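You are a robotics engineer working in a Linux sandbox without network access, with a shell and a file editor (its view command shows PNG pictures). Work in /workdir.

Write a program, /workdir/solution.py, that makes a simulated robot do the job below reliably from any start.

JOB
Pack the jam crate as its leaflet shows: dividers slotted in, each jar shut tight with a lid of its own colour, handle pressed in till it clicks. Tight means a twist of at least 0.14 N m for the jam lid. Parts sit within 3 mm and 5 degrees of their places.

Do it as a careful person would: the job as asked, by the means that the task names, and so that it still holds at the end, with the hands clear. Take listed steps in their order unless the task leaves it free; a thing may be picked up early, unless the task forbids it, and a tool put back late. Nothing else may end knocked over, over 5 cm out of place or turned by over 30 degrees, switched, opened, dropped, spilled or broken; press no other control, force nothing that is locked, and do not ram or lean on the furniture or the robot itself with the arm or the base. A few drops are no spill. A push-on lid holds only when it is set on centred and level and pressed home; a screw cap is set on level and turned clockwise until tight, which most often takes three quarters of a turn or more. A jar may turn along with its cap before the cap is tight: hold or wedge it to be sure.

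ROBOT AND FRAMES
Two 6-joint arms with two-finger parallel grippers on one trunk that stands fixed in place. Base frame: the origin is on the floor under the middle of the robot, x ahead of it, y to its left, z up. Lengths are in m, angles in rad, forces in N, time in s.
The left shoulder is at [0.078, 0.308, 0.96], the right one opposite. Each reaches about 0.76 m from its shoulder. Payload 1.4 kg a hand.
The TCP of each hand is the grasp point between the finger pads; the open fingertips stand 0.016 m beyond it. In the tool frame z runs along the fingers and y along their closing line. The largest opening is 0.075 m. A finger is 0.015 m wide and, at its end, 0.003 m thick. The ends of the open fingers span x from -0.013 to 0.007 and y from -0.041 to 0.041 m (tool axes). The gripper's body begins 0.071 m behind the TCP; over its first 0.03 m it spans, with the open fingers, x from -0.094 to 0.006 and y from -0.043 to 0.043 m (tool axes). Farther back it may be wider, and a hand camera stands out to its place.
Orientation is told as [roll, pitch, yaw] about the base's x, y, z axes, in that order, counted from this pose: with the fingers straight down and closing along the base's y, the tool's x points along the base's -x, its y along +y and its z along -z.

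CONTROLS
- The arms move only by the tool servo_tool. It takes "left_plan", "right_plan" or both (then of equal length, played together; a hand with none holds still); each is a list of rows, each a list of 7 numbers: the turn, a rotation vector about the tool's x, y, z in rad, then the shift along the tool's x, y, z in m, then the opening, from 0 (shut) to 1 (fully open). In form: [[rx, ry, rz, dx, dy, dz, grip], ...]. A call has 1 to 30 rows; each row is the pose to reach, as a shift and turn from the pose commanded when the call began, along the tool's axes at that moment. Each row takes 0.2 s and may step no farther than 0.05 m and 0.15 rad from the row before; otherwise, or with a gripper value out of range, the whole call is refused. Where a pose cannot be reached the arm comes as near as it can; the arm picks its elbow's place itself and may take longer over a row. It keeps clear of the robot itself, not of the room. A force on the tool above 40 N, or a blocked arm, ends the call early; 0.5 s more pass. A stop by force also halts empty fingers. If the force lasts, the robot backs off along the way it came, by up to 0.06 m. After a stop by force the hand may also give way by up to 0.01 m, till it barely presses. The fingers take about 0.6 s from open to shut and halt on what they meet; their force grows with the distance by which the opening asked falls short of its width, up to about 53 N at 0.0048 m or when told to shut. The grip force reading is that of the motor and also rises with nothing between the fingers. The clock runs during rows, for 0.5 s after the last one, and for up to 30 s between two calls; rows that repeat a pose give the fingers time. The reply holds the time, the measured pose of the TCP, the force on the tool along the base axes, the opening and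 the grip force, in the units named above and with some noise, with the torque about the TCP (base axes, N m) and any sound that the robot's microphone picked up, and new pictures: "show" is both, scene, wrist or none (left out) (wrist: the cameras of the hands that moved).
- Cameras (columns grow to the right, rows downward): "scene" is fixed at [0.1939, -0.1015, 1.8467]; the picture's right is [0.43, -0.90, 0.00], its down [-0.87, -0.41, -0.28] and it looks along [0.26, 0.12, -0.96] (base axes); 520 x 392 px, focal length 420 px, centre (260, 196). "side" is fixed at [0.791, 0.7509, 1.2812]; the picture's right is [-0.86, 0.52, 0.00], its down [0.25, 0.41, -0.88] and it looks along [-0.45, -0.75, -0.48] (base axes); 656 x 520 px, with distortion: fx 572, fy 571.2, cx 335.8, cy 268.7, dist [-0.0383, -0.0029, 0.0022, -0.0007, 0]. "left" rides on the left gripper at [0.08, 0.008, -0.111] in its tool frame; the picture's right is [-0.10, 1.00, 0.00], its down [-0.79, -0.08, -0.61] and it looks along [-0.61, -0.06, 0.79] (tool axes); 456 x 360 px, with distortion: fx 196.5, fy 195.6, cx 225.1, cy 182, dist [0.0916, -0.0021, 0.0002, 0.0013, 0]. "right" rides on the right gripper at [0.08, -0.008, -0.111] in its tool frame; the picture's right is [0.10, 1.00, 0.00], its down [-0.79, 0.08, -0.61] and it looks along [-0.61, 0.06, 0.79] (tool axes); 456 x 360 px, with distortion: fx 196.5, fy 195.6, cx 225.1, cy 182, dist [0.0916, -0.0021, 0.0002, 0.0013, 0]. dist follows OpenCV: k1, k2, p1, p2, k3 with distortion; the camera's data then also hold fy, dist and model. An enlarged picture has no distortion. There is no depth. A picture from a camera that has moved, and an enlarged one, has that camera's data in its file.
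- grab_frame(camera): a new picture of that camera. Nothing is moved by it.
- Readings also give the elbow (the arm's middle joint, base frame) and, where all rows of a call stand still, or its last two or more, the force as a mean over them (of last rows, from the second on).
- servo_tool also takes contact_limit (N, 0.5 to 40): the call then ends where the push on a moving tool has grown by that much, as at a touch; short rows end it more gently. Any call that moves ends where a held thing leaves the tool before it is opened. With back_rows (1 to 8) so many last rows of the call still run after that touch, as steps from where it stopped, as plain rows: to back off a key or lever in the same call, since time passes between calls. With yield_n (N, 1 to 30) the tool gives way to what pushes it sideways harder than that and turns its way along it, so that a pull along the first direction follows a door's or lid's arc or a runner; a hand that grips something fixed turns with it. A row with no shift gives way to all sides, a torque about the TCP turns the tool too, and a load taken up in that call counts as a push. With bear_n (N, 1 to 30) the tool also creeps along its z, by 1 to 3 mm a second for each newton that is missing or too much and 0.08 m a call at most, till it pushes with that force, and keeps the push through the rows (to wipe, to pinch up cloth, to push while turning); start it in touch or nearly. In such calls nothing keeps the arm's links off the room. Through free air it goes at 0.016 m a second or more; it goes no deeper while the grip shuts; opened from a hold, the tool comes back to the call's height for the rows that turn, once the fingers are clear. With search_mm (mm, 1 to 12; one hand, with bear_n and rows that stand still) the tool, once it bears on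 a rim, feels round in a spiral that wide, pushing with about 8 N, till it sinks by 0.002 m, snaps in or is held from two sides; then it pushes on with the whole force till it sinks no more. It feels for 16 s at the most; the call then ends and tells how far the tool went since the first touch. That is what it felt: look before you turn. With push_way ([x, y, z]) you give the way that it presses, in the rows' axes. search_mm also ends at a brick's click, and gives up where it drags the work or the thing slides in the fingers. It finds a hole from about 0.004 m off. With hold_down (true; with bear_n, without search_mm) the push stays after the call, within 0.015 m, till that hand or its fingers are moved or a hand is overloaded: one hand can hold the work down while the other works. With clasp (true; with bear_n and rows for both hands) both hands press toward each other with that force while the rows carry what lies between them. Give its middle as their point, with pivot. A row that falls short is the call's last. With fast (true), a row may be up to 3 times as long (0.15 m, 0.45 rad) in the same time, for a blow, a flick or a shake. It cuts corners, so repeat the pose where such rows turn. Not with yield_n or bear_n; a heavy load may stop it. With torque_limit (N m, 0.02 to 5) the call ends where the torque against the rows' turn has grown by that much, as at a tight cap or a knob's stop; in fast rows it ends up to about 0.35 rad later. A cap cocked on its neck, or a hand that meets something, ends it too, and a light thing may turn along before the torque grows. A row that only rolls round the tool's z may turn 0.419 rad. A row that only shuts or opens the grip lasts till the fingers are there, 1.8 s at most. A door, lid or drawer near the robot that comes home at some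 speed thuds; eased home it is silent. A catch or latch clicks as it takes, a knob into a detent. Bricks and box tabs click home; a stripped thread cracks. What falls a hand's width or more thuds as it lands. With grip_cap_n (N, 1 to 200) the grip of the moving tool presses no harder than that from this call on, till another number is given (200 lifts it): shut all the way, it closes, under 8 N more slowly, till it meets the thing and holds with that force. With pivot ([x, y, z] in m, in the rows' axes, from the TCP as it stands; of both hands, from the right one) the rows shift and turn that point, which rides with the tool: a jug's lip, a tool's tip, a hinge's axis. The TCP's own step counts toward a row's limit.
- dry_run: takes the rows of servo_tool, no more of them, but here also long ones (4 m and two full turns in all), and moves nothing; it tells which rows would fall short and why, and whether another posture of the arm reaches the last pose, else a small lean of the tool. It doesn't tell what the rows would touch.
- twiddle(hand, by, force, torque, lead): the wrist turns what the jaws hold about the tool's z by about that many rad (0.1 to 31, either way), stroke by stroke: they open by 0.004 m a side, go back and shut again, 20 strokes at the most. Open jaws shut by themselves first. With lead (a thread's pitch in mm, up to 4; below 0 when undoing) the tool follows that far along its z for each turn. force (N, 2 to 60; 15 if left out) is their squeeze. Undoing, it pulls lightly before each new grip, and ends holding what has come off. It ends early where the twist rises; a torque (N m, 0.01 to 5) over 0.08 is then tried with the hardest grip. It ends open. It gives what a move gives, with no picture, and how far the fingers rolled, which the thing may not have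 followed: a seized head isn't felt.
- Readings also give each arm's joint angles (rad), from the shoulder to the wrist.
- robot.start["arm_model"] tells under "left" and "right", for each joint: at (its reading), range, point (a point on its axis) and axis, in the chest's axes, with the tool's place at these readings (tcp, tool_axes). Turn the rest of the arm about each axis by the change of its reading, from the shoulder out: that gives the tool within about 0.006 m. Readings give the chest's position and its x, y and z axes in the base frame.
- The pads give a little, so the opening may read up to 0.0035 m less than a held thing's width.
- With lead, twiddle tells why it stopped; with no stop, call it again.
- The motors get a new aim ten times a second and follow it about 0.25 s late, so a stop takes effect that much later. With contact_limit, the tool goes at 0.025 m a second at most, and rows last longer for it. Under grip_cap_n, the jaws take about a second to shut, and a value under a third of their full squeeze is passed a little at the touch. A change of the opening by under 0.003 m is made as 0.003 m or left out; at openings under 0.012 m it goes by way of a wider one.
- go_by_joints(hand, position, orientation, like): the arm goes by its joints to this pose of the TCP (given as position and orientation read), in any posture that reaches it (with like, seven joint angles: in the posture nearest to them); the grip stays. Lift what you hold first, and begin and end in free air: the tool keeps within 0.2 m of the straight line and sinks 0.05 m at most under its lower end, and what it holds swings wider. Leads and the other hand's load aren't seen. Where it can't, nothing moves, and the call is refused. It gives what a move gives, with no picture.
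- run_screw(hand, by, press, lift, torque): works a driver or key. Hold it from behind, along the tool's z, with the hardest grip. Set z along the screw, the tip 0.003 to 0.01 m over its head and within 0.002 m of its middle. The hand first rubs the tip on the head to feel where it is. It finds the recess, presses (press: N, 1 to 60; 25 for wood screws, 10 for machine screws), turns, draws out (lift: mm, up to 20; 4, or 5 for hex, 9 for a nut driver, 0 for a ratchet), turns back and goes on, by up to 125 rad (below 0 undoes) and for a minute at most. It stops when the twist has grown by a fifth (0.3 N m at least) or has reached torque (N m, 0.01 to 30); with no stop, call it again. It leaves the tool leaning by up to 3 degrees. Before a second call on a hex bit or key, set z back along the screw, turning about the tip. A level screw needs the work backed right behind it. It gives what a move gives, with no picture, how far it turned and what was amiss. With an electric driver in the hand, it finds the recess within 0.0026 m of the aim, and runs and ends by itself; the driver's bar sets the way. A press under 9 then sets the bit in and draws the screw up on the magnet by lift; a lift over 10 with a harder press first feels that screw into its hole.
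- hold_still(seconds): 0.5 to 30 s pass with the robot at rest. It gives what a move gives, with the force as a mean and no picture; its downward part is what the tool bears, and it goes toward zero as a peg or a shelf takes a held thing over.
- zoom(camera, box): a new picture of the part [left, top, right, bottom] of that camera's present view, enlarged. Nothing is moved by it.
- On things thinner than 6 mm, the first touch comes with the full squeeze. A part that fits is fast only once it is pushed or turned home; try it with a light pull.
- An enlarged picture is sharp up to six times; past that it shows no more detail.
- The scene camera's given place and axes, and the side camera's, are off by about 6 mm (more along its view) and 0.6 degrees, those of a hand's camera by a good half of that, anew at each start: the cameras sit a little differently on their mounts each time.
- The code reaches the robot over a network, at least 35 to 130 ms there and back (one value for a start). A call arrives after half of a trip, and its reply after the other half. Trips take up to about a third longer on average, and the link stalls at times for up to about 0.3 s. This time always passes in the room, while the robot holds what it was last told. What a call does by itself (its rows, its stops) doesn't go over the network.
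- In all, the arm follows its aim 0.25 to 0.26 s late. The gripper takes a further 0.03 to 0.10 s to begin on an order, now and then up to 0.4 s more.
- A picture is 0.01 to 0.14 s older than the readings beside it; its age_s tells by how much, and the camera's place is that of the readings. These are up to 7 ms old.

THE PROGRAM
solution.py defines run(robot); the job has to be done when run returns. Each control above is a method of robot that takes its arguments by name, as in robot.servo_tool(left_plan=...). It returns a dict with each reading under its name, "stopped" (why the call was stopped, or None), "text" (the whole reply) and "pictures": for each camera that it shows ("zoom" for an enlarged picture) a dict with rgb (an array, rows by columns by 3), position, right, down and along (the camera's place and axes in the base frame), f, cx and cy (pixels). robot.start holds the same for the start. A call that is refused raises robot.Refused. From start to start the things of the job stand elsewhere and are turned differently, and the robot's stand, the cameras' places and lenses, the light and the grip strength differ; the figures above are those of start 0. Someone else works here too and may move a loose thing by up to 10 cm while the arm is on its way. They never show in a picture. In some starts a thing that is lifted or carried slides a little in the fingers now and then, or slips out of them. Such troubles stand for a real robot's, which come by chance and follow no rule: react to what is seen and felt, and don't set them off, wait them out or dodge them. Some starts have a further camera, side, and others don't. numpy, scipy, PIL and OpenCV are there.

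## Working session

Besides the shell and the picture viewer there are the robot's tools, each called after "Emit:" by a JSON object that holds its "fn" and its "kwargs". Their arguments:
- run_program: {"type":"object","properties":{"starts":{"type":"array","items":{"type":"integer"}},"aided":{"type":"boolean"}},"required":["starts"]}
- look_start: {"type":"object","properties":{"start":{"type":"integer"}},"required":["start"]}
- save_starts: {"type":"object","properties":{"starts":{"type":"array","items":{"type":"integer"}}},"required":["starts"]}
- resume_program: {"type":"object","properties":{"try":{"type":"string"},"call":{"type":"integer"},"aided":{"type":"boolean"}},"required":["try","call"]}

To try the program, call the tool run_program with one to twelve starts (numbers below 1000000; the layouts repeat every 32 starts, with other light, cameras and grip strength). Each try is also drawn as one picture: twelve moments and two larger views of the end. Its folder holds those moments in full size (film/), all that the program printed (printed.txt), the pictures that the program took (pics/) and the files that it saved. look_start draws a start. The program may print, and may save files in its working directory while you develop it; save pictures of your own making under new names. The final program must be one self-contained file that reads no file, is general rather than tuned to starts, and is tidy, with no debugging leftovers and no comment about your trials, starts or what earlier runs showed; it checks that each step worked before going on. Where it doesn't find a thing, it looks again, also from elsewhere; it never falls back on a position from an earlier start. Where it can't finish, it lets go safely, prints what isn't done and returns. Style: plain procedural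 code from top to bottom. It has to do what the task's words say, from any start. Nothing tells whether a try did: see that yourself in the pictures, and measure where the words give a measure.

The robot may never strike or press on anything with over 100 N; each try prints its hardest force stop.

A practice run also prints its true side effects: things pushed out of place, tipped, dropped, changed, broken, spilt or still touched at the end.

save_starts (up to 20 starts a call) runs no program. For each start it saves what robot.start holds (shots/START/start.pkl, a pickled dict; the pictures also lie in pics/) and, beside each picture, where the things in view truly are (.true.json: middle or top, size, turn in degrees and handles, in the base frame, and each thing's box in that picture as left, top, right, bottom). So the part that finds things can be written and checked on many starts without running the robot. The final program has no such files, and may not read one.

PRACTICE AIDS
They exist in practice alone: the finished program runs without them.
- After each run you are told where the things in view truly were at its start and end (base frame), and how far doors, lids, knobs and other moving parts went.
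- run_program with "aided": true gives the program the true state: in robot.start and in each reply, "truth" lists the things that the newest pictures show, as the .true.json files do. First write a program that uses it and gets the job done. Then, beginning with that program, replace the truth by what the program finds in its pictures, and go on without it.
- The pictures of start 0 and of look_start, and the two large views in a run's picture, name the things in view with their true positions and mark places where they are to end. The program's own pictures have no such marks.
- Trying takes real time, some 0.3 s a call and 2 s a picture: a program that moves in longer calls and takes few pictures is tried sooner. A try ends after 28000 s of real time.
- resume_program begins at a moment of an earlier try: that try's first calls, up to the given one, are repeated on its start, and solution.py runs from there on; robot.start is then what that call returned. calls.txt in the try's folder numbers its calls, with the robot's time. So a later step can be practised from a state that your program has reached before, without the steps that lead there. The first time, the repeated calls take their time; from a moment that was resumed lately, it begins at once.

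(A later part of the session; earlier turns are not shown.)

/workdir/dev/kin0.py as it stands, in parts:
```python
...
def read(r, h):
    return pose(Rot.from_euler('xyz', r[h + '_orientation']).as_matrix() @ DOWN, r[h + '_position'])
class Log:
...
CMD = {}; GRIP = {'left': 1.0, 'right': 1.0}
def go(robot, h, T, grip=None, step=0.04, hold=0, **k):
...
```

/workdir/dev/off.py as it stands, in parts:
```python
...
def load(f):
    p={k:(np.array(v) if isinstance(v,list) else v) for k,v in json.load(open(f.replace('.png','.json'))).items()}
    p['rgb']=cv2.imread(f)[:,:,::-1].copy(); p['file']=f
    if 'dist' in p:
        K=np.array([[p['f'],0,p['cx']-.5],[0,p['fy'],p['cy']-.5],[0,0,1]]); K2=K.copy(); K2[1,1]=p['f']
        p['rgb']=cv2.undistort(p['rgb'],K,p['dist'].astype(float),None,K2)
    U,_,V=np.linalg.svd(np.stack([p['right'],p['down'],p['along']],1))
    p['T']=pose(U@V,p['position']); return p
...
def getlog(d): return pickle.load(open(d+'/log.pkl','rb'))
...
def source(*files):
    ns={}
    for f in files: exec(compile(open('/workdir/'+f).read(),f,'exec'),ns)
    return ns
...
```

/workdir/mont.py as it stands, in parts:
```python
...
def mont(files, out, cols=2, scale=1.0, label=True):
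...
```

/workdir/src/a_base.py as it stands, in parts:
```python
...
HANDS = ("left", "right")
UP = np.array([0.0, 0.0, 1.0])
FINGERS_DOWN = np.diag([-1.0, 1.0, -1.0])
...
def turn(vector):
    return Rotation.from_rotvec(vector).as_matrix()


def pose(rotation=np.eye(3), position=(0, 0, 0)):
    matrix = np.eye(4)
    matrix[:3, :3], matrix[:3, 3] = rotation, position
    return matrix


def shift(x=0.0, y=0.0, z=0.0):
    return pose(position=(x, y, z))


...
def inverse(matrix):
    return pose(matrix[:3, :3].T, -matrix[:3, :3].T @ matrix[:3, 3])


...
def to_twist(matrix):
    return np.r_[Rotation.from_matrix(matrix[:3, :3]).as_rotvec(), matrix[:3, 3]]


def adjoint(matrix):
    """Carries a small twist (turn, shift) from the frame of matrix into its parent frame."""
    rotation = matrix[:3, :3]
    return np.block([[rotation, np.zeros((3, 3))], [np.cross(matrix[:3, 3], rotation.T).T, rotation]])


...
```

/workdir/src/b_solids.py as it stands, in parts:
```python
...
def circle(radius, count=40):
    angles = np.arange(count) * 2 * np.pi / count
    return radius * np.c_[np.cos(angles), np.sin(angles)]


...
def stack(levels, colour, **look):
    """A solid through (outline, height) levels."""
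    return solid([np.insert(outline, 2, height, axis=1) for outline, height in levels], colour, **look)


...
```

```bash
cd /workdir; cat t2.py; echo ------; cat t9.py; echo -----; cat t10.py; echo; cat dev/e3.py; ls shots shots/0 shots/0/pics; cat mont.py
```

```text
import pickle, numpy as np
from scipy.spatial.transform import Rotation as Rot
np.set_printoptions(precision=4,suppress=True,linewidth=160)
def fk(m,q):
    R=np.eye(3); t=np.zeros(3); pts=[];axs=[]
    for i in range(7):
        a=np.array(m['axis'][i]);p=np.array(m['point'][i])
        pts.append(R@p+t);axs.append(R@a)
        if np.linalg.norm(a)<.5: continue
        r=Rot.from_rotvec(a/np.linalg.norm(a)*(q[i]-m['at'][i])).as_matrix()
        t=t+R@(p-r@p); R=R@r
    return R@np.array(m['tcp'])+t, R@np.array(m['tool_axes']).T, np.array(pts),np.array(axs)
for s in []:
  d=pickle.load(open(f'shots/{s}/start.pkl','rb'))
  for h in ['left','right']:
    m=d['arm_model'][h]
    p,R,pts,axs=fk(m,[0,0,0,np.pi/2,np.pi/2,np.pi/2,0])
    print(s,h,p,R.ravel());
    if s==0: print(np.hstack([pts,axs]))
for s in []:
  d=pickle.load(open(f'shots/{s}/start.pkl','rb'))
  print(s,d['left_position'],d['right_position'],[ (c,d['pictures'][c]['rgb'].shape[:2],d['pictures'][c]['f']) for c in ('left','right')], np.round(d['pictures']['side']['position'],2))
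------
from t8 import *
from t2 import fk
mods={('jar',c):jar_model(c) for c in JAMS}; mods.update({('lid',c):lid_model(c) for c in JAMS}); mods['rack','']=full_rack(); mods['crate','']=crate
data={}
for d in sorted(glob.glob('runs/005*')):
    L=getlog(d); tr=L['start']['truth']; E={h:armE(d,h) for h in HANDS}
    th=things(tr)+[('crate','',true_pose(tr[0]))]
    for e in pics_with_readings(d):
        kind=e['tag']
        if kind not in('jar','lid','rack','crate') or (kind=='rack' and d.endswith('t5')): continue
        if d.endswith('t5') and e['cam']=='left' and kind=='crate': continue
        h=e['cam']; M=mount(d,h); p=load(e['file']); Tr=p['T']@inv(M); Mt=MO[d,h]; v=mkview(p); q=np.array(e['read'][h+'_joint angles'])
        if np.linalg.norm(Tr[:3,3]-read(e['read'],h)[:3,3])>.003: continue
        k,col,To=min([t for t in th if t[0]==kind],key=lambda t:np.linalg.norm(t[2][:2,3]-Tr[:2,3]))
        Tt=E[h]@Tr; B=adjoint(inv(To)@Tt); cov=B@np.diag([.025]*3+[.008]*3)**2@B.T; C=inv(Tt@M)@To
        tw,H,ql=fit_model(v,mods[k,col],C,cov,fingers(Mt,.075)); C=C@from_twist(tw)
        if ql<.55: continue
        Rm=np.linalg.inv(H+np.eye(6)*1e-2)+np.diag([.002,.002,.006 if k!='lid' else 1,.0004,.0004,.0002])**2
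        Ttrue=To@inv(C)@inv(Mt); B=adjoint(inv(Tr)@To)
        data.setdefault((d,h),[]).append(dict(q=q,Tr=Tr,y=to_twist(inv(Tr)@Ttrue),R=B@Rm@B.T,m=L['start']['arm_model'][h],k=k,force=e['read'][h+'_wrist_force']))
pickle.dump(data,open('v/arm.pkl','wb'))
-----
from dev.off import *
from t2 import fk
S=source('src/a_base.py'); adjoint=S['adjoint']
data=pickle.load(open('v/arm.pkl','rb'))
def design(x,kind):
    p,R,pts,axs=fk(x['m'],x['q']); pts=pts+[0,0,.96]; idx=[0,1,3,4,5,6]
    A=adjoint(inv(x['Tr'])); J=A@np.array([np.r_[axs[i],np.cross(pts[i],axs[i])] for i in idx]).T
    W=A@adjoint(pose(np.eye(3),pts[0]))
    cols=[];sd=[]
    if 'j' in kind: cols.append(J); sd+=[.05]*6
    if 'w' in kind: cols.append(W); sd+=[.05]*3+[.01]*3
    if 'p' in kind: cols.append(W[:,3:]); sd+=[.03]*3
    if 't' in kind: cols.append(np.eye(6)); sd+=[.02]*3+[.003]*3
    if 's' in kind: cols.append(J*(x['q'][idx]-[.4,.8,1.2,1,1.57,0])); sd+=[.02]*6
    if 'g' in kind:
        tau=[np.cross(pts[6]-pts[i],[0,0,-1])@axs[i] for i in (1,3,4)]; cols.append(J[:,1:4]*tau); sd+=[.05]*3
    return np.hstack(cols),np.array(sd)
for kind in ['w','j','jp','jw','jt','jg','js','jpt','jwts']:
    allr=[];chi=[]
    for key,X in data.items():
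        D=[design(x,kind) for x in X]; sd=D[0][1]; N=np.diag([.003]*3+[.001]*3)**2
        Ws=[np.linalg.inv(x['R']+N) for x in X]
        for out in range(len(X)):
            A=np.diag(1/sd**2)+sum(d[0].T@W@d[0] for i,(d,W) in enumerate(zip(D,Ws)) if i!=out); b=sum(d[0].T@W@x['y'] for i,(d,W,x) in enumerate(zip(D,Ws,X)) if i!=out)
            s=np.linalg.solve(A,b); r=X[out]['y']-D[out][0]@s
            chi.append(r@Ws[out]@r)
            if X[out]['k'] in('crate','rack'): allr.append(r)
        if kind in('jp',): print(key[0][-7:],key[1],len(X),np.degrees(s[:6]).round(1),(s[6:]*1000).round(1))
    allr=np.array(allr); print(kind,'LOO rms deg',np.degrees(allr[:,:3].std(0)).round(2),'mm',(allr[:,3:].std(0)*1000).round(1),'median chi2',np.median(chi).round(1))

def run(robot):
    robot = Log(robot)
    for h in ('left', 'right'): CMD[h] = read(robot.start, h)
    go(robot, 'left', tool([0.22, 0.5, 0.96], 0.7))
    go(robot, 'right', tool([0.2, -0.55, 0.96], -0.9))
    p = robot.grab_frame(camera='scene')['pictures']['scene']
    tr = robot.start['truth']
    T = {t['name']: np.array(t['centre']) for t in tr}
    c = T['jam crate']; d = T['long divider']
    robot.tag = 'scene'
    for X, m in [(c + [-0.03, 0, 0], 1.4), (c + [-0.03, 0.22, 0], 2.6), (c + [-0.03, 0, 0], 2.6), (c + [-0.03, -0.22, 0], 2.6), (d + [0, 0, 0.04], 4), (c + [0.3, 0.14, 0.1], 4)]:
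        zoom_at(robot, 'scene', p, X, m)
    def view(h, p, dyaw, pitch, tag, mags=(1.5,), X=None):
        robot.tag = tag
        base = np.array([0.06, 0.3 if h == 'left' else -0.3])
        v = np.array(p[:2]) - base; dist = np.linalg.norm(v)
        pitch = max(pitch, (dist - 0.46) * 4.5)
        if pitch > 0.75: return
        if pitch > 0.3: dyaw = np.clip(dyaw, -0.4, 0.4)
        r = go(robot, h, tool(p, np.arctan2(v[1], v[0]) + dyaw, pitch))
        if r['stopped'] or np.abs(err(r, h)[0]).max() > 6: print(tag, r['stopped'], err(r, h))
        for m in mags:
            w, hh = 228 / m, 180 / m; v0 = max(hh, 140)
            robot.zoom(camera=h, box=[int(225 - w), int(v0 - hh), int(225 + w), int(v0 + hh)] if m > 1 else [0, 0, 456, 360])
    for h in ('right', 'left'):
        robot.tag = 'fingers'
        for g in (0.4, 1.0):
            go(robot, h, CMD[h], grip=g); robot.zoom(camera=h, box=[100, 110, 350, 290])
        s = 1 if h == 'left' else -1
        for off, dyaw, pitch in [((-0.02, 0.03 * s, 0.14), 0, 0.0), ((-0.02, 0.03 * s, 0.11), 0, 0.45), ((-0.04, 0.04 * s, 0.12), 1.2, 0.0), ((-0.04, 0.04 * s, 0.12), -1.2, 0.0)]:
            view(h, c + off, dyaw, pitch, 'crate', (1.3,))
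        for t in tr:
            X = np.array(t['centre'])
            if 'jar' in t['name'] and h == 'left':
                view(h, X + [0, 0, 0.085], 0, 0.0, 'jar', (2.4,))
            if 'lid' in t['name'] and (X[1] > 0) == (h == 'left'):
                view(h, X + [0, 0, 0.10], 0, 0.0, 'lid', (2.0,))
        if h == 'right':
            go(robot, h, tool([0.35, -0.2, 0.96], 0, 0.2))
            view(h, d + [-0.03, 0.04, 0.17], 0, 0.0, 'rack', (1.0, 1.5))
            view(h, d + [-0.05, 0.04, 0.17], -1.0, 0.0, 'rack', (1.5,))
            go(robot, h, tool([0.2, -0.55, 0.96], -0.9))
    robot.save()
shots:
0
1
10
11
12
13
14
15
2
3
4
5
6
7
8
9

shots/0:
pics
start.pkl

shots/0/pics:
000_left.json
000_left.png
000_left.true.json
000_right.json
000_right.png
000_right.true.json
000_scene.json
000_scene.png
000_scene.true.json
000_side.json
000_side.png
000_side.true.json
import sys, cv2, numpy as np
def mont(files, out, cols=2, scale=1.0, label=True):
    ims=[cv2.imread(f) if isinstance(f,str) else f for f in files]
    h=max(i.shape[0] for i in ims); w=max(i.shape[1] for i in ims)
    rows=(len(ims)+cols-1)//cols
    M=np.zeros((rows*h,cols*w,3),np.uint8)
    for k,i in enumerate(ims):
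        r,c=divmod(k,cols); M[r*h:r*h+i.shape[0],c*w:c*w+i.shape[1]]=i
        if label and isinstance(files[k],str):
            cv2.putText(M,'/'.join(files[k].split('/')[-3:]).replace('/pics','').replace('.png',''),(c*w+2,r*h+12),0,0.4,(0,255,255),1)
    if scale!=1: M=cv2.resize(M,None,fx=scale,fy=scale,interpolation=cv2.INTER_AREA if scale<1 else cv2.INTER_CUBIC)
    cv2.imwrite(out,M)
if __name__=='__main__':
    mont(sys.argv[4:],sys.argv[1],int(sys.argv[2]),float(sys.argv[3]))
```

View /workdir/start0/pics/000_scene.png

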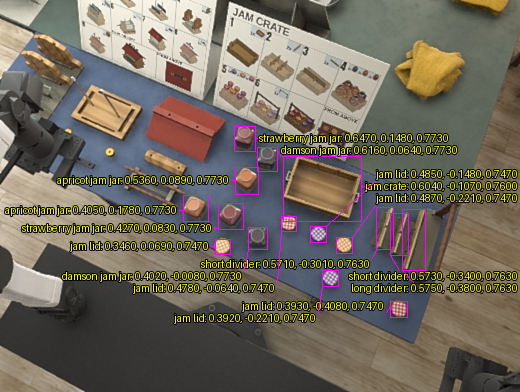

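View /workdir/start0/pics/000_side.png

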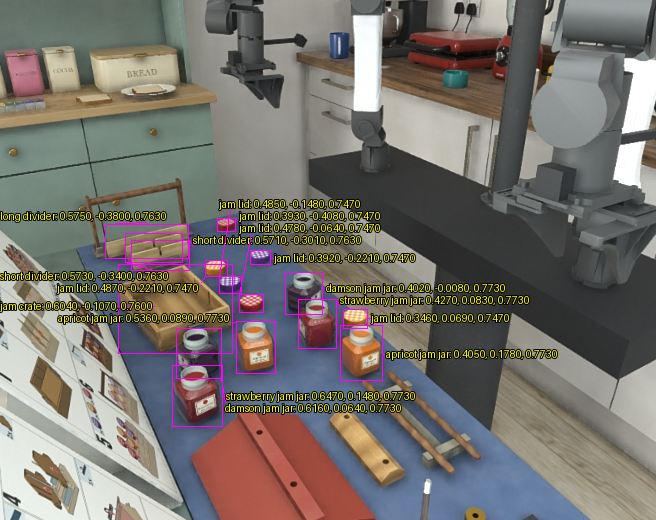

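```bash
cd /workdir; ls runs/002_start0/pics/*.png | head -40; ls v; python3 - <<'E'
from dev.off import *
import json
print(json.load(open('shots/0/pics/000_scene.true.json')))
E
```

```text
runs/002_start0/pics/000_left.png
runs/002_start0/pics/000_right.png
runs/002_start0/pics/000_scene.png
runs/002_start0/pics/000_side.png
runs/002_start0/pics/001_zoom.png
runs/002_start0/pics/002_zoom.png
runs/002_start0/pics/003_zoom.png
runs/002_start0/pics/004_zoom.png
runs/002_start0/pics/005_zoom.png
runs/002_start0/pics/006_zoom.png
runs/002_start0/pics/007_zoom.png
runs/002_start0/pics/008_zoom.png
runs/002_start0/pics/009_zoom.png
runs/002_start0/pics/010_zoom.png
runs/002_start0/pics/011_zoom.png
runs/002_start0/pics/012_zoom.png
G.pkl
V.pkl
a.png
arm.pkl
b.png
crate.pkl
jar.png
lid.png
mounts.pkl
rack.png
{'time_s': 0.0, 'things': [{'name': 'jam crate', 'centre': [0.604, -0.107, 0.76], 'size': [0.201, 0.125, 0.04], 'yaw': -84.0, 'tilt': 0, 'foot_top_z': [0.74, 0.78], 'box': [283, 156, 361, 221]}, {'name': 'short divider', 'centre': [0.571, -0.301, 0.763], 'size': [0.114, 0.004, 0.034], 'yaw': 3.0, 'tilt': 0, 'foot_top_z': [0.746, 0.78], 'box': [376, 207, 393, 249]}, {'name': 'short divider', 'centre': [0.573, -0.34, 0.763], 'size': [0.114, 0.004, 0.034], 'yaw': 3.0, 'tilt': 0, 'foot_top_z': [0.746, 0.78], 'box': [390, 213, 408, 255]}, {'name': 'long divider', 'centre': [0.575, -0.38, 0.763], 'size': [0.17, 0.004, 0.034], 'yaw': 3.0, 'tilt': 0, 'foot_top_z': [0.746, 0.78], 'box': [402, 209, 425, 270]}, {'name': 'strawberry jam jar', 'centre': [0.427, 0.083, 0.773], 'size': [0.05, 0.05, 0.066], 'yaw': -98.0, 'tilt': 0, 'foot_top_z': [0.74, 0.806], 'box': [218, 203, 243, 229]}, {'name': 'strawberry jam jar', 'centre': [0.647, 0.148, 0.773], 'size': [0.05, 0.05, 0.066], 'yaw':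 8.0, 'tilt': 0, 'foot_top_z': [0.74, 0.806], 'box': [234, 126, 255, 151]}, {'name': 'apricot jam jar', 'centre': [0.536, 0.089, 0.773], 'size': [0.05, 0.05, 0.066], 'yaw': -10.0, 'tilt': 0, 'foot_top_z': [0.74, 0.806], 'box': [235, 167, 258, 194]}, {'name': 'apricot jam jar', 'centre': [0.405, 0.178, 0.773], 'size': [0.05, 0.05, 0.066], 'yaw': 179.0, 'tilt': 0, 'foot_top_z': [0.74, 0.806], 'box': [183, 195, 208, 221]}, {'name': 'damson jam jar', 'centre': [0.616, 0.064, 0.773], 'size': [0.05, 0.05, 0.066], 'yaw': -76.0, 'tilt': 0, 'foot_top_z': [0.74, 0.806], 'box': [257, 147, 277, 171]}, {'name': 'damson jam jar', 'centre': [0.402, -0.008, 0.773], 'size': [0.05, 0.05, 0.066], 'yaw': 26.0, 'tilt': 0, 'foot_top_z': [0.74, 0.806], 'box': [248, 227, 267, 249]}, {'name': 'jam lid', 'centre': [0.478, -0.064, 0.747], 'size': [0.04, 0.04, 0.014], 'yaw': -73.0, 'tilt': 0, 'foot_top_z': [0.74, 0.754], 'box': [281, 216, 296, 231]}, {'name': 'jam lid', 'centre': [0.393, -0.408, 0.747], 'size': [0.04, 0.04, 0.014], 'yaw': -166.0, 'tilt': 0, 'foot_top_z': [0.74, 0.754], 'box': [390, 301, 407, 317]}, {'name': 'jam lid', 'centre': [0.346, 0.069, 0.747], 'size': [0.04, 0.04, 0.014], 'yaw': -41.0, 'tilt': 0, 'foot_top_z': [0.74, 0.754], 'box': [215, 239, 230, 254]}, {'name': 'jam lid', 'centre': [0.487, -0.221, 0.747], 'size': [0.04, 0.04, 0.014], 'yaw': 148.0, 'tilt': 0, 'foot_top_z': [0.74, 0.754], 'box': [336, 237, 352, 253]}, {'name': 'jam lid', 'centre': [0.392, -0.221, 0.747], 'size': [0.04, 0.04, 0.014], 'yaw': -11.0, 'tilt': 0, 'foot_top_z': [0.74, 0.754], 'box': [322, 270, 338, 286]}, {'name': 'jam lid', 'centre': [0.485, -0.148, 0.747], 'size': [0.04, 0.04, 0.014], 'yaw': -23.0, 'tilt': 0, 'foot_top_z': [0.74, 0.754], 'box': [310, 226, 326, 242]}]}
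```

```bash
cd /workdir; cat > lay.py <<'E'
import json,sys,glob,numpy as np,cv2
def things(s):
    out={}
    for f in glob.glob(f'shots/{s}/pics/*.true.json'):
        for t in json.load(open(f))['things']:
            out[(t['name'],tuple(t['centre']))]=t
    return list(out.values())
def plot(ts,title,S=520):
    im=np.full((300,500,3),235,np.uint8)
    P=lambda x,y:(int(250-(y+.04)*S),int(290-(x-.2)*S))
    for b in (.3,-.3):
        for r,c in ((.49,(150,150,150)),(.54,(200,200,200))): cv2.circle(im,P(.06,b),int(r*S),c,1)
    for t in ts:
        x,y,_=t['centre'];a=np.radians(t['yaw']);sx,sy=t['size'][:2]
        col={'str':(40,40,200),'apr':(0,140,255),'dam':(130,40,110)}.get(t['name'][:3],(60,100,140))
        if 'lid' in t['name']: cv2.circle(im,P(x,y),int(.02*S),(0,150,0),-1);continue
        pts=np.array([P(x+np.cos(a)*i*sx/2-np.sin(a)*j*sy/2,y+np.sin(a)*i*sx/2+np.cos(a)*j*sy/2) for i,j in((1,1),(1,-1),(-1,-1),(-1,1))])
        cv2.fillPoly(im,[pts],col)
    cv2.putText(im,title,(5,18),0,.6,(0,0,0),2); return im
if __name__=='__main__':
    from mont import mont
    mont([plot(things(s),str(s)) for s in range(16)],'v/a.png',4,0.9)
E
python3 lay.py; python3 mont.py v/b.png 3 1 runs/002_start0/pics/00[1-6]_zoom.png
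```

```text
(no output)
```

View /workdir/v/a.png

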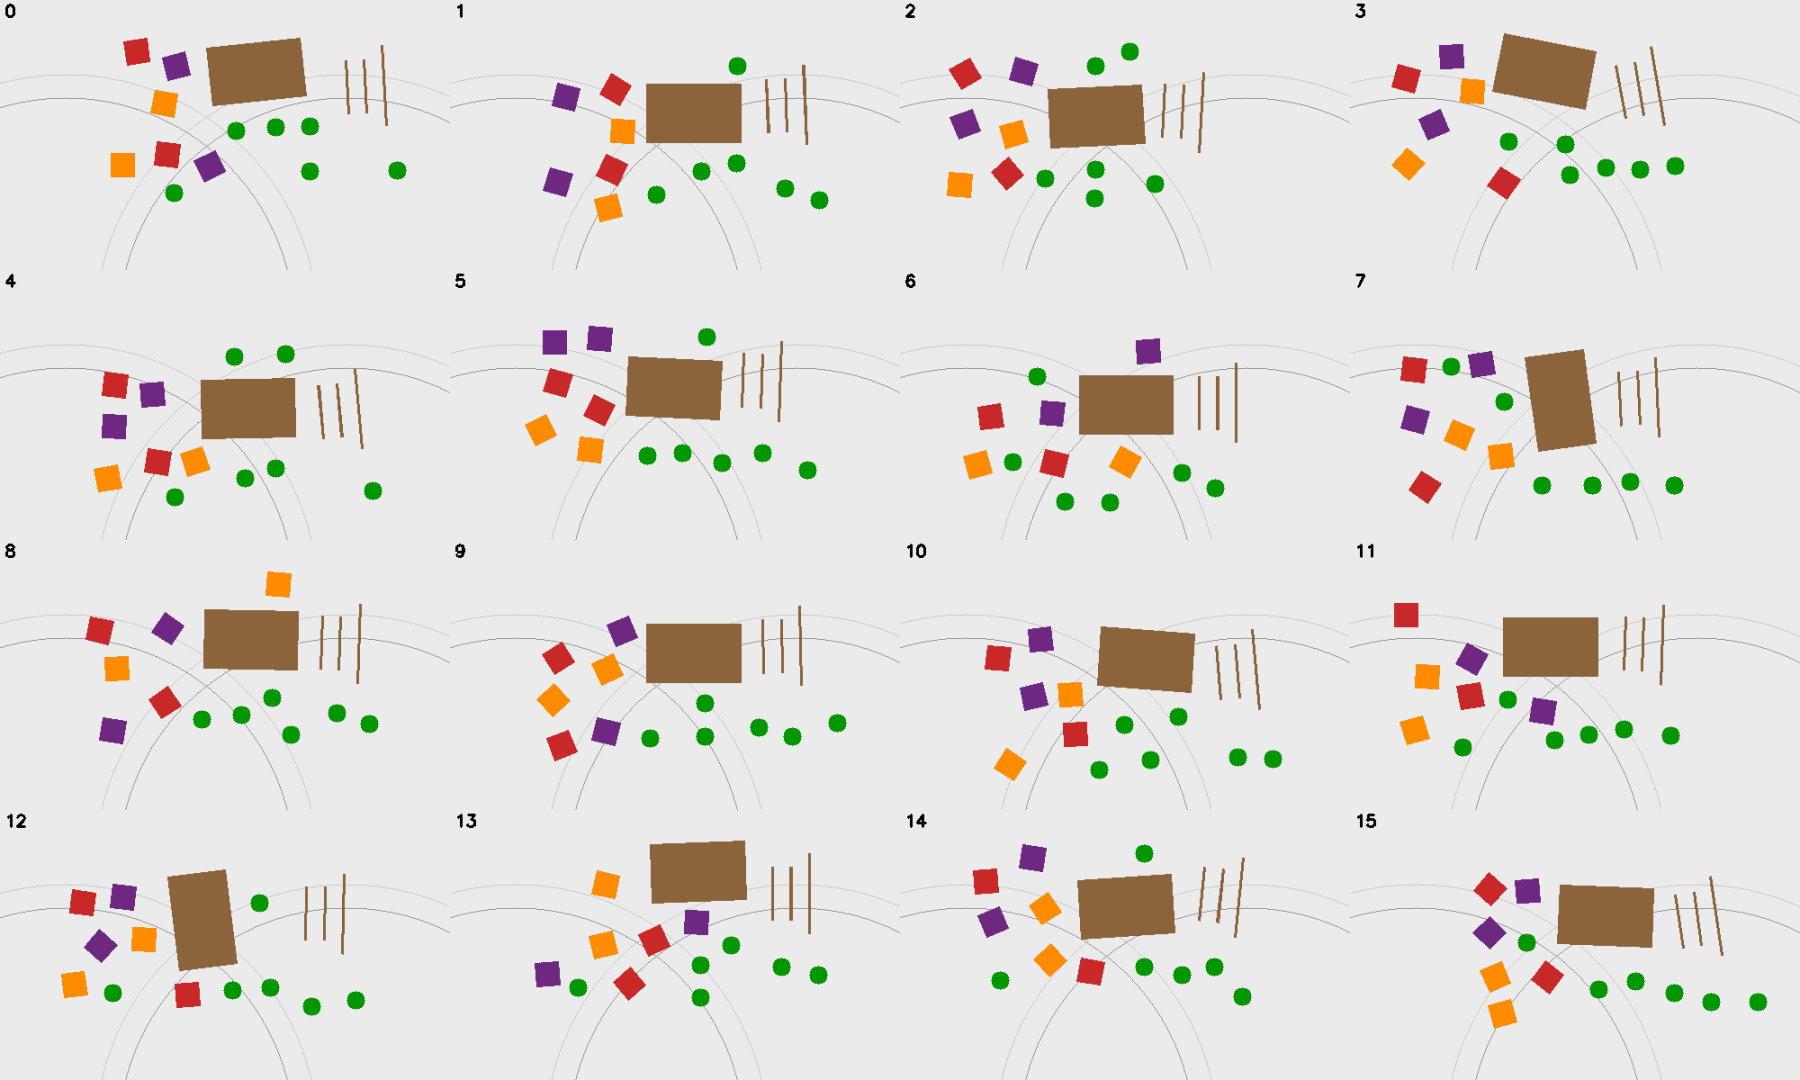

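View /workdir/v/b.png

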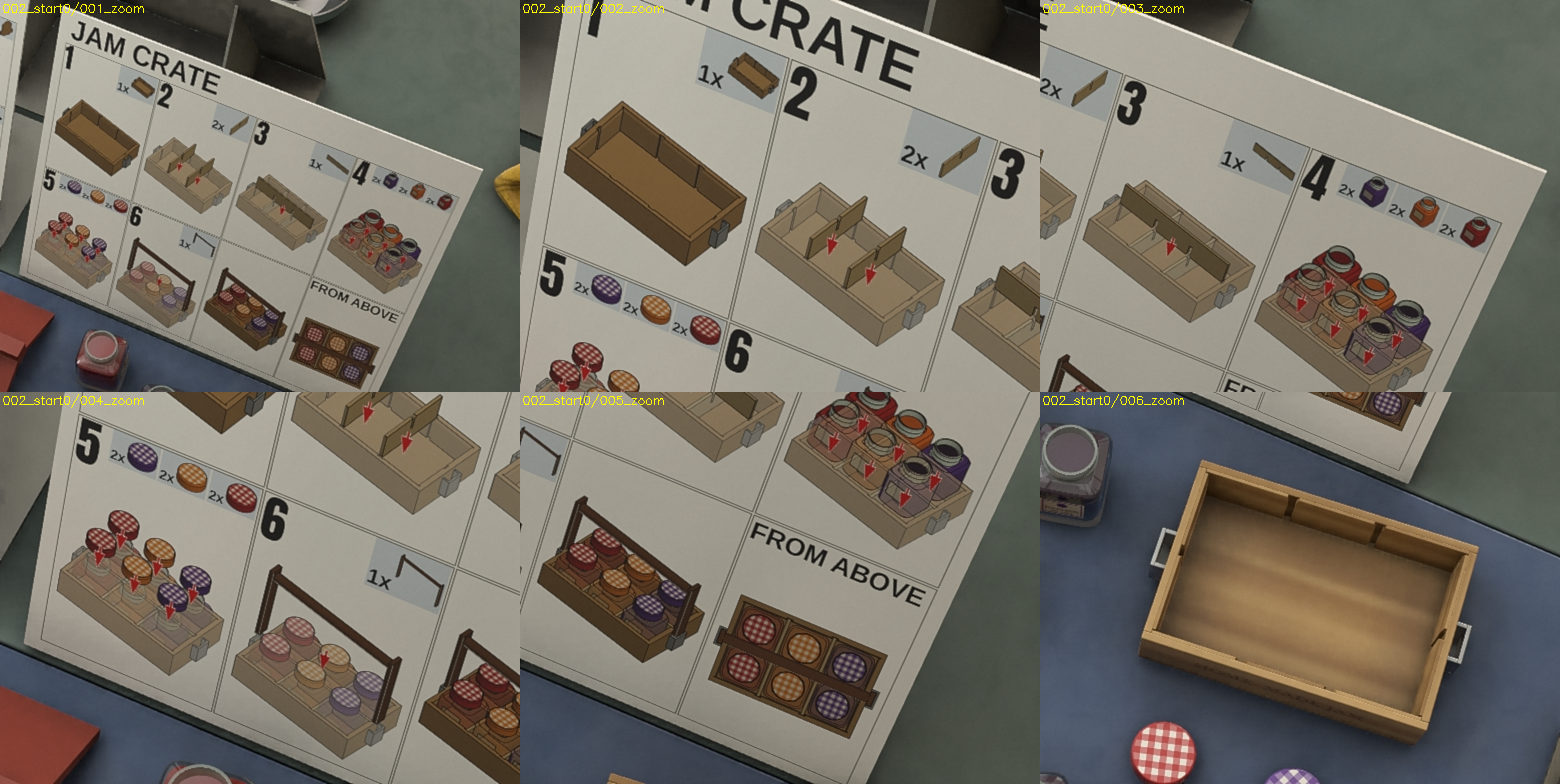

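```bash
cd /workdir; cat > src/e_arm.py <<'E'
# ---------------------------------------------------------------- the arms' kinematics

ARM_FOOT = {"left": np.array([0.06, 0.3, 0.96]), "right": np.array([0.06, -0.3, 0.96])}
JOINT_POINTS = np.array([[0, 0, 0], [0.02, 0, 0], [0.02, 0, 0.264], [0.265, 0, 0.324], [0.265, 0, 0.25], [0.265, 0, 0.25]])
JOINT_AXES = np.eye(3)[[2, 1, 1, 1, 0, 2]]
WRIST_TO_TCP = np.array([0.044, 0, 0.1663])
JOINT_LOW = np.array([-2.5, -1.54, -1.33, -3.1, -1.53, -2.06])
JOINT_HIGH = np.array([2.5, 2.06, 1.48, -0.035, 1.53, 2.06])


def arm_pose(hand, joints):
    """The tool's pose at these joint angles, and the tool twist that each joint makes."""
    frame, screws = shift(*ARM_FOOT[hand]), []
    for angle, point, axis in zip(joints, JOINT_POINTS, JOINT_AXES):
        screws.append(adjoint(frame) @ np.r_[axis, np.cross(point, axis)])
        rotation = turn(angle * axis)
        frame = frame @ pose(rotation, point - rotation @ point)
    tool = frame @ pose(FINGERS_DOWN, JOINT_POINTS[5] + FINGERS_DOWN @ WRIST_TO_TCP)
    return tool, adjoint(inverse(tool)) @ np.transpose(screws)


def arm_joints(hand, tools):
    """Joint angles for one tool pose or many; out of reach, the elbow's angle passes its limit."""
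    wrist = tools[..., :3, 3] - tools[..., :3, :3] @ WRIST_TO_TCP - ARM_FOOT[hand]
    swing = np.arctan2(wrist[..., 1], wrist[..., 0])
    local = np.swapaxes(turn(swing[..., None] * UP), -1, -2) @ tools[..., :3, :3] @ FINGERS_DOWN
    lean = np.arctan2(local[..., 0, 2], local[..., 2, 2])
    roll = -np.arcsin(local[..., 1, 2].clip(-1, 1))
    spin = np.arctan2(local[..., 1, 0], local[..., 1, 1])
    upper, fore, drop = np.linalg.norm(np.diff(JOINT_POINTS[1:5], axis=0), axis=1)
    out = np.hypot(wrist[..., 0], wrist[..., 1]) + drop * np.sin(lean) - JOINT_POINTS[1, 0]
    high = wrist[..., 2] + drop * np.cos(lean)
    cosine = (out ** 2 + high ** 2 - upper ** 2 - fore ** 2) / (2 * upper * fore)
    bend = np.arccos(cosine.clip(-1, 1)) - np.maximum(cosine - 1, 0)
    shoulder = np.arctan2(out, high) - np.arctan2(fore * np.sin(bend), upper + fore * np.cos(bend))
    elbow = bend - np.arctan2(*(JOINT_POINTS[3] - JOINT_POINTS[2])[::2])
    return np.stack([swing, shoulder, elbow, lean - shoulder - elbow, roll, spin], -1)
E
cat > t11.py <<'E'
from dev.off import *
S=source('src/a_base.py','src/e_arm.py'); globals().update({k:v for k,v in S.items() if not k.startswith('__')})
for s in range(0,16,3):
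    d=pickle.load(open(f'shots/{s}/start.pkl','rb'))
    print(s,d['chest position'] if 'chest position' in d else [k for k in d if 'chest' in k])
L=getlog('runs/005_start1')
for e in L['log'][::7]:
    r=e['reply']
    if 'left_position' not in r: continue
    for h in HANDS:
        T=read(r,h); q=arm_joints(h,T); T2,J=arm_pose(h,q); qr=np.array(r[h+'_joint angles'])[[0,1,3,4,5,6]]; sg=-1 if h=='left' else 1
        qq=(qr-[0,0,np.pi/2,np.pi/2,np.pi/2,0])*[sg,1,1,1,-sg,-sg]
        print(h,np.abs(T-T2).max().round(6),q.round(3),(q-qq).round(4))
print(r['left_position'],r['left_orientation'],r['left_joint angles'],r['left_wrist_force'])
E
python3 t11.py
```

```text
0 [0.0001, 0.0001, 0.9601]
3 [0.0002, 0.0, 0.96]
6 [-0.0001, 0.0, 0.9601]
9 [0.0002, -0.0001, 0.9599]
12 [0.0, 0.0001, 0.9602]
15 [0.0001, 0.0, 0.9602]
left 0.0 [ 0.868  0.105  0.222 -0.328  0.004 -0.179] [-0.0006 -0.0009  0.0006  0.0002  0.0007 -0.0014]
right 0.0 [ 0.281  0.234  0.053 -0.294  0.006 -0.283] [ 0.0002 -0.0001 -0.0007  0.0004 -0.0005 -0.0002]
left 0.0 [ 0.87   0.107  0.22  -0.326  0.003 -0.179] [ 0.0011  0.0007  0.0002  0.0012  0.0001 -0.0011]
right 0.0 [ 0.548  0.718 -0.184 -0.527  0.    -0.002] [ 0.0001  0.001  -0.0018  0.0014  0.0002 -0.0001]
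left 0.0 [ 0.87   0.107  0.218 -0.326 -0.    -0.172] [-0.0006  0.0014 -0.0018  0.001  -0.0002 -0.0014]
right 0.0 [-1.064  0.187  0.142 -0.341  0.004  0.16 ] [ 0.0009  0.0005 -0.0009  0.0005 -0.0009 -0.0009]
left 0.0 [-0.498  1.036 -0.825 -0.288  0.004 -0.001] [-0.0011 -0.0006  0.0015 -0.0024  0.0007  0.0011]
right 0.0 [-1.065  0.187  0.142 -0.341  0.006  0.163] [-0.0004 -0.0001 -0.0008  0.0003  0.0013  0.0014]Traceback (most recent call last):
  File "/workdir/t11.py", line 14, in <module>
    print(r['left_position'],r['left_orientation'],r['left_joint angles'],r['left_wrist_force'])
          ~^^^^^^^^^^^^^^^^^
KeyError: 'left_position'
```

```bash
cd /workdir; cat > dev/e4.py <<'E'
def run(robot):
    robot = Log(robot); h='right'; out=[]
    CMD[h] = read(robot.start, h)
    def rowsto(Ts):
        return [[*map(float,to_twist(inverse(CMD[h])@T)),GRIP[h]] for T in Ts]
    def goq(qs,tag,**k):
        Ts=[arm_pose(h,q)[0] for q in qs]; r=robot.servo_tool(right_plan=rowsto(Ts),**k); CMD[h]=Ts[-1]
        out.append((tag,qs[-1],arm_joints(h,read(r,h)),r['t'],r[h+'_wrist_force'],r[h+'_wrist_torque']))
    for T in (tool([0.45,-0.1,0.92],.5,.3),tool([0.36,-0.3,0.92],0,0.05)):
        go(robot,h,tool([0.35,-0.3,0.98],0,0.2)); go(robot,h,T); q0=arm_joints(h,T)
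        goq([q0],'arr')
        r=robot.hold_still(seconds=5); out.append(('hold',q0,arm_joints(h,read(r,h)),r['t'],r[h+'_wrist_force'],r[h+'_wrist_torque']))
        for x in [-.02,*np.arange(-.016,.0201,.002),*np.arange(.016,-.0201,-.004)]: goq([q0+x],'ramp')
        r=robot.hold_still(seconds=5); out.append(('hold',q0+x,arm_joints(h,read(r,h)),r['t'],r[h+'_wrist_force'],r[h+'_wrist_torque']))
        for n,A in ((12,.02),(24,.02),(12,.012)):
            goq([q0+.02],'pre')
            goq([q0+A*(1-i/n)*(-1)**i for i in range(1,n+1)],'dither')
            goq([q0-.02],'pre')
            goq([q0-A*(1-i/n)*(-1)**(i//2) for i in range(1,n+1)],'dither2')
    pickle.dump(out,open('out.pkl','wb'))
E
cat dev/kin0.py src/a_base.py src/e_arm.py dev/e4.py > solution.py
```

```text
(no output)
```

Emit:
{"fn": "run_program", "kwargs": {"starts": [4,9]}}

```text
start 4: the program crashed; ended at 40 s after 36 calls; force stops 0; side effects: none; picture: runs/006_start4/film.png
truly, at the start (base frame, m): jam crate middle [0.461, -0.09, 0.76], turned -89.0 degrees; short divider middle [0.454, -0.245, 0.763], turned 5.0 degrees; short divider middle [0.458, -0.285, 0.763], turned 5.0 degrees; long divider middle [0.461, -0.325, 0.763], turned 5.0 degrees; strawberry jam jar middle [0.347, 0.103, 0.773], turned -99.0 degrees; strawberry jam jar middle [0.512, 0.195, 0.773], turned 84.0 degrees; apricot jam jar middle [0.348, 0.024, 0.773], turned 19.0 degrees; apricot jam jar middle [0.312, 0.21, 0.773], turned -170.0 degrees; damson jam jar middle [0.491, 0.115, 0.773], turned -86.0 degrees; damson jam jar middle [0.423, 0.197, 0.773], turned -3.0 degrees; jam lid middle [0.273, 0.067, 0.747], turned 46.0 degrees; jam lid middle [0.285, -0.356, 0.747], turned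 -107.0 degrees; jam lid middle [0.577, -0.17, 0.747], turned 99.0 degrees; jam lid middle [0.573, -0.061, 0.747], turned 150.0 degrees; jam lid middle [0.334, -0.149, 0.747], turned 115.0 degrees; jam lid middle [0.312, -0.083, 0.747], turned -179.0 degrees
truly, at the end (base frame, m): jam crate middle [0.461, -0.09, 0.76], turned -89.0 degrees; short divider middle [0.454, -0.245, 0.763], turned 5.0 degrees; short divider middle [0.458, -0.285, 0.763], turned 5.0 degrees; long divider middle [0.461, -0.325, 0.763], turned 5.0 degrees; strawberry jam jar middle [0.347, 0.103, 0.773], turned -99.0 degrees; strawberry jam jar middle [0.512, 0.195, 0.773], turned 84.0 degrees; apricot jam jar middle [0.348, 0.024, 0.773], turned 19.0 degrees; apricot jam jar middle [0.312, 0.21, 0.773], turned -170.0 degrees; damson jam jar middle [0.491, 0.115, 0.773], turned -86.0 degrees; damson jam jar middle [0.423, 0.197, 0.773], turned -3.0 degrees; jam lid middle [0.273, 0.067, 0.747], turned 46.0 degrees; jam lid middle [0.285, -0.356, 0.747], turned -107.0 degrees; jam lid middle [0.577, -0.17, 0.747], turned 99.0 degrees; jam lid middle [0.573, -0.061, 0.747], turned 150.0 degrees; jam lid middle [0.334, -0.149, 0.747], turned 115.0 degrees; jam lid middle [0.312, -0.083, 0.747], turned -179.0 degrees
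Traceback (most recent call last):
  File "solution.py", line 185, in run
    goq([q0+.02],'pre')
    ~~~^^^^^^^^^^^^^^^^
  File "solution.py", line 176, in goq
    Ts=[arm_pose(h,q)[0] for q in qs]; r=robot.servo_tool(right_plan=rowsto(Ts),**k); CMD[h]=Ts[-1]
                                         ~~~~~~~~~~~~~~~~^^^^^^^^^^^^^^^^^^^^^^^^^^^
  File "solution.py", line 19, in g
    r = f(**k); s.n += 1
Refused: row 1 steps farther than a row can; nothing moved

start 9: the program crashed; ended at 40 s after 36 calls; force stops 0; side effects: none; picture: runs/006_start9/film.png
truly, at the start (base frame, m): jam crate middle [0.515, -0.08, 0.76], turned -90.0 degrees; short divider middle [0.53, -0.228, 0.763], turned 1.0 degrees; short divider middle [0.531, -0.268, 0.763], turned 1.0 degrees; long divider middle [0.532, -0.308, 0.763], turned 1.0 degrees; strawberry jam jar middle [0.319, 0.202, 0.773], turned 112.0 degrees; strawberry jam jar middle [0.505, 0.209, 0.773], turned -57.0 degrees; apricot jam jar middle [0.481, 0.104, 0.773], turned 24.0 degrees; apricot jam jar middle [0.415, 0.22, 0.773], turned -137.0 degrees; damson jam jar middle [0.562, 0.072, 0.773], turned 23.0 degrees; damson jam jar middle [0.348, 0.107, 0.773], turned 167.0 degrees; jam lid middle [0.409, -0.104, 0.747], turned -79.0 degrees; jam lid middle [0.366, -0.387, 0.747], turned -149.0 degrees; jam lid middle [0.334, 0.013, 0.747], turned -39.0 degrees; jam lid middle [0.356, -0.22, 0.747], turned -31.0 degrees; jam lid middle [0.338, -0.291, 0.747], turned -140.0 degrees; jam lid middle [0.337, -0.105, 0.747], turned -120.0 degrees
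truly, at the end (base frame, m): jam crate middle [0.515, -0.08, 0.76], turned -90.0 degrees; short divider middle [0.53, -0.228, 0.763], turned 1.0 degrees; short divider middle [0.531, -0.268, 0.763], turned 1.0 degrees; long divider middle [0.532, -0.308, 0.763], turned 1.0 degrees; strawberry jam jar middle [0.319, 0.202, 0.773], turned 112.0 degrees; strawberry jam jar middle [0.505, 0.209, 0.773], turned -57.0 degrees; apricot jam jar middle [0.481, 0.104, 0.773], turned 24.0 degrees; apricot jam jar middle [0.415, 0.22, 0.773], turned -137.0 degrees; damson jam jar middle [0.562, 0.072, 0.773], turned 23.0 degrees; damson jam jar middle [0.348, 0.107, 0.773], turned 167.0 degrees; jam lid middle [0.409, -0.104, 0.747], turned -79.0 degrees; jam lid middle [0.366, -0.387, 0.747], turned -149.0 degrees; jam lid middle [0.334, 0.013, 0.747], turned -39.0 degrees; jam lid middle [0.356, -0.22, 0.747], turned -31.0 degrees; jam lid middle [0.338, -0.291, 0.747], turned -140.0 degrees; jam lid middle [0.337, -0.105, 0.747], turned -120.0 degrees
Traceback (most recent call last):
  File "solution.py", line 185, in run
    goq([q0+.02],'pre')
    ~~~^^^^^^^^^^^^^^^^
  File "solution.py", line 176, in goq
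    Ts=[arm_pose(h,q)[0] for q in qs]; r=robot.servo_tool(right_plan=rowsto(Ts),**k); CMD[h]=Ts[-1]
                                         ~~~~~~~~~~~~~~~~^^^^^^^^^^^^^^^^^^^^^^^^^^^
  File "solution.py", line 19, in g
    r = f(**k); s.n += 1
Refused: row 1 steps farther than a row can; nothing moved
```

```bash
cd /workdir; python3 - <<'E'
s=open('dev/e4.py').read()
s=s.replace("    def goq(qs,tag,**k):\n","    def goq(qs,tag,**k):\n        qs=[q0+(q-q0)*np.array([1,1,-1,1,1,1]) for q in qs]\n")
s=s.replace("    pickle.dump(out","""    go(robot,h,tool([0.33,-0.25,0.80],0,0.1),grip=0.0)
    def rel(d,n=1,**k):
        R=tool([0,0,0],0,.1)[:3,:3]
        r=robot.servo_tool(right_plan=[[0,0,0,*map(float,R.T@np.array(d)*(i+1)/n),0.0] for i in range(n)],**k)
        print(d,k,'|',r['t'],r['stopped'],r['right_position'],r['right_wrist_force']); return r
    rel([0,0,.005]); 
    for lim in (2,4,8):
        r=rel([0,0,-.07],10,contact_limit=lim); rel([0,0,.02])
    print(r['text'])
    rel([0,0,-.07],10,contact_limit=8)
    for i in range(5): rel([0,0,-.002])
    rel([0,0,.015])
    for b in (3,10):
        r=rel([0,0,0],10,bear_n=b); rel([0,0,0]); rel([0,0,.008])
    print(r['text'])
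    rel([0,0,.04])
    pickle.dump(out""")
open('dev/e4.py','w').write(s)
E
cat dev/kin0.py src/a_base.py src/e_arm.py dev/e4.py > solution.py
```

```text
(no output)
```

Emit:
{"fn": "run_program", "kwargs": {"starts": [4]}}

```text
start 4: the program ran to its end; ended at 163 s after 116 calls; force stops 0; side effects: none; picture: runs/007_start4/film.png
truly, at the start (base frame, m): jam crate middle [0.461, -0.09, 0.76], turned -89.0 degrees; short divider middle [0.454, -0.245, 0.763], turned 5.0 degrees; short divider middle [0.458, -0.285, 0.763], turned 5.0 degrees; long divider middle [0.461, -0.325, 0.763], turned 5.0 degrees; strawberry jam jar middle [0.347, 0.103, 0.773], turned -99.0 degrees; strawberry jam jar middle [0.512, 0.195, 0.773], turned 84.0 degrees; apricot jam jar middle [0.348, 0.024, 0.773], turned 19.0 degrees; apricot jam jar middle [0.312, 0.21, 0.773], turned -170.0 degrees; damson jam jar middle [0.491, 0.115, 0.773], turned -86.0 degrees; damson jam jar middle [0.423, 0.197, 0.773], turned -3.0 degrees; jam lid middle [0.273, 0.067, 0.747], turned 46.0 degrees; jam lid middle [0.285, -0.356, 0.747], turned -107.0 degrees; jam lid middle [0.577, -0.17, 0.747], turned 99.0 degrees; jam lid middle [0.573, -0.061, 0.747], turned 150.0 degrees; jam lid middle [0.334, -0.149, 0.747], turned 115.0 degrees; jam lid middle [0.312, -0.083, 0.747], turned -179.0 degrees
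truly, at the end (base frame, m): jam crate middle [0.461, -0.09, 0.76], turned -89.0 degrees; short divider middle [0.454, -0.245, 0.763], turned 5.0 degrees; short divider middle [0.458, -0.285, 0.763], turned 5.0 degrees; long divider middle [0.461, -0.325, 0.763], turned 5.0 degrees; strawberry jam jar middle [0.347, 0.103, 0.773], turned -99.0 degrees; strawberry jam jar middle [0.512, 0.195, 0.773], turned 84.0 degrees; apricot jam jar middle [0.348, 0.024, 0.773], turned 19.0 degrees; apricot jam jar middle [0.312, 0.21, 0.773], turned -170.0 degrees; damson jam jar middle [0.491, 0.115, 0.773], turned -86.0 degrees; damson jam jar middle [0.423, 0.197, 0.773], turned -3.0 degrees; jam lid middle [0.273, 0.067, 0.747], turned 46.0 degrees; jam lid middle [0.285, -0.356, 0.747], turned -107.0 degrees; jam lid middle [0.577, -0.17, 0.747], turned 99.0 degrees; jam lid middle [0.573, -0.061, 0.747], turned 150.0 degrees; jam lid middle [0.334, -0.149, 0.747], turned 115.0 degrees; jam lid middle [0.312, -0.083, 0.747], turned -179.0 degrees
-0.105, 0.002]
right_wrist_force: [-0.1, 1.1, 0.4]
right_wrist_torque: [0.0, 0.04, 0.01]
right_grip_width: 0.0
right_grasp_force: 40.6
right_joint angles: [0.164, 0.414, 0.0, 2.241, 0.382, 1.581, 0.162]
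right_elbow: [0.184, -0.2791, 1.2019]
right joints allow a turn about the tool's z of: [1.92, -2.269]
chest position: [0.0001, 0.0, 0.9601]
chest axes: [[1.0, 0.0, 0.0], [0.0, 1.0, 0.0], [0.0, 0.0, 1.0]]
[0, 0, -0.07] {'contact_limit': 8} | 149.0 stopped in row 7 (right hand): the force on the tool changed by as much as was asked; the commanded pose now lies on the row's line, as far along as the tool got [0.3292, -0.25, 0.7563] [0.6, 0.5, -0.1]
[0, 0, -0.002] {} | 149.8 None [0.3304, -0.2497, 0.7556] [-0.2, 0.2, 2.8]
[0, 0, -0.002] {} | 150.6 None [0.3305, -0.25, 0.7556] [-1.0, 0.0, 3.9]
[0, 0, -0.002] {} | 151.5 None [0.3305, -0.25, 0.7554] [-0.9, 0.3, 5.6]
[0, 0, -0.002] {} | 152.3 None [0.3304, -0.2497, 0.7554] [-1.1, -0.5, 7.1]
[0, 0, -0.002] {} | 153.1 None [0.3304, -0.2495, 0.7552] [-3.5, -0.1, 10.2]
[0, 0, 0.015] {} | 153.9 None [0.3269, -0.2498, 0.7571] [1.3, 0.5, -1.7]
[0, 0, 0] {'bear_n': 3} | 156.6 None [0.3301, -0.2491, 0.7553] [-2.2, 0.3, 6.3]
[0, 0, 0] {} | 157.4 None [0.3302, -0.2491, 0.7554] [-2.3, -0.2, 6.3]
[0, 0, 0.008] {} | 158.2 None [0.3298, -0.249, 0.7559] [-0.5, -0.9, -2.2]
[0, 0, 0] {'bear_n': 10} | 160.8 None [0.3304, -0.2494, 0.7549] [-5.2, -1.0, 12.8]
[0, 0, 0] {} | 161.6 None [0.3304, -0.2495, 0.755] [-4.3, -0.5, 13.8]
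[0, 0, 0.008] {} | 162.4 None [0.3306, -0.2494, 0.7556] [0.0, 0.2, 4.2]
t: 160.8
left_position: [0.2645, 0.0653, 0.9642]
left_orientation: [0.015, 0.007, -0.001]
left_wrist_force: [0.1, 0.2, -0.3]
left_mean force: [0.01, -0.03, 0.17]
left_wrist_torque: [-0.03, -0.01, 0.01]
left_grip_width: 0.075
left_grasp_force: 0.0
left_joint angles: [0.761, 0.283, 0.0, 1.567, 1.309, 1.578, 0.759]
left_elbow: [0.1278, 0.2359, 1.2139]
right_position: [0.3304, -0.2494, 0.7549]
right_orientation: [0.005, -0.096, 0.002]
right_wrist_force: [-5.2, -1.0, 12.8]
right_mean force: [-4.4, -1.0, 11.21]
right_wrist_torque: [0.0, -0.09, 0.01]
right_grip_width: 0.0
right_grasp_force: 40.5
right_joint angles: [0.164, 0.464, 0.0, 2.246, 0.333, 1.581, 0.162]
right_elbow: [0.197, -0.277, 1.1958]
right joints allow a turn about the tool's z of: [1.92, -2.269]
chest position: [-0.0001, 0.0001, 0.9601]
chest axes: [[1.0, 0.0, 0.0002], [0.0, 1.0, -0.0001], [-0.0002, 0.0001, 1.0]]
[0, 0, 0.04] {} | 163.2 None [0.3313, -0.2489, 0.787] [0.6, 0.0, -3.2]
```

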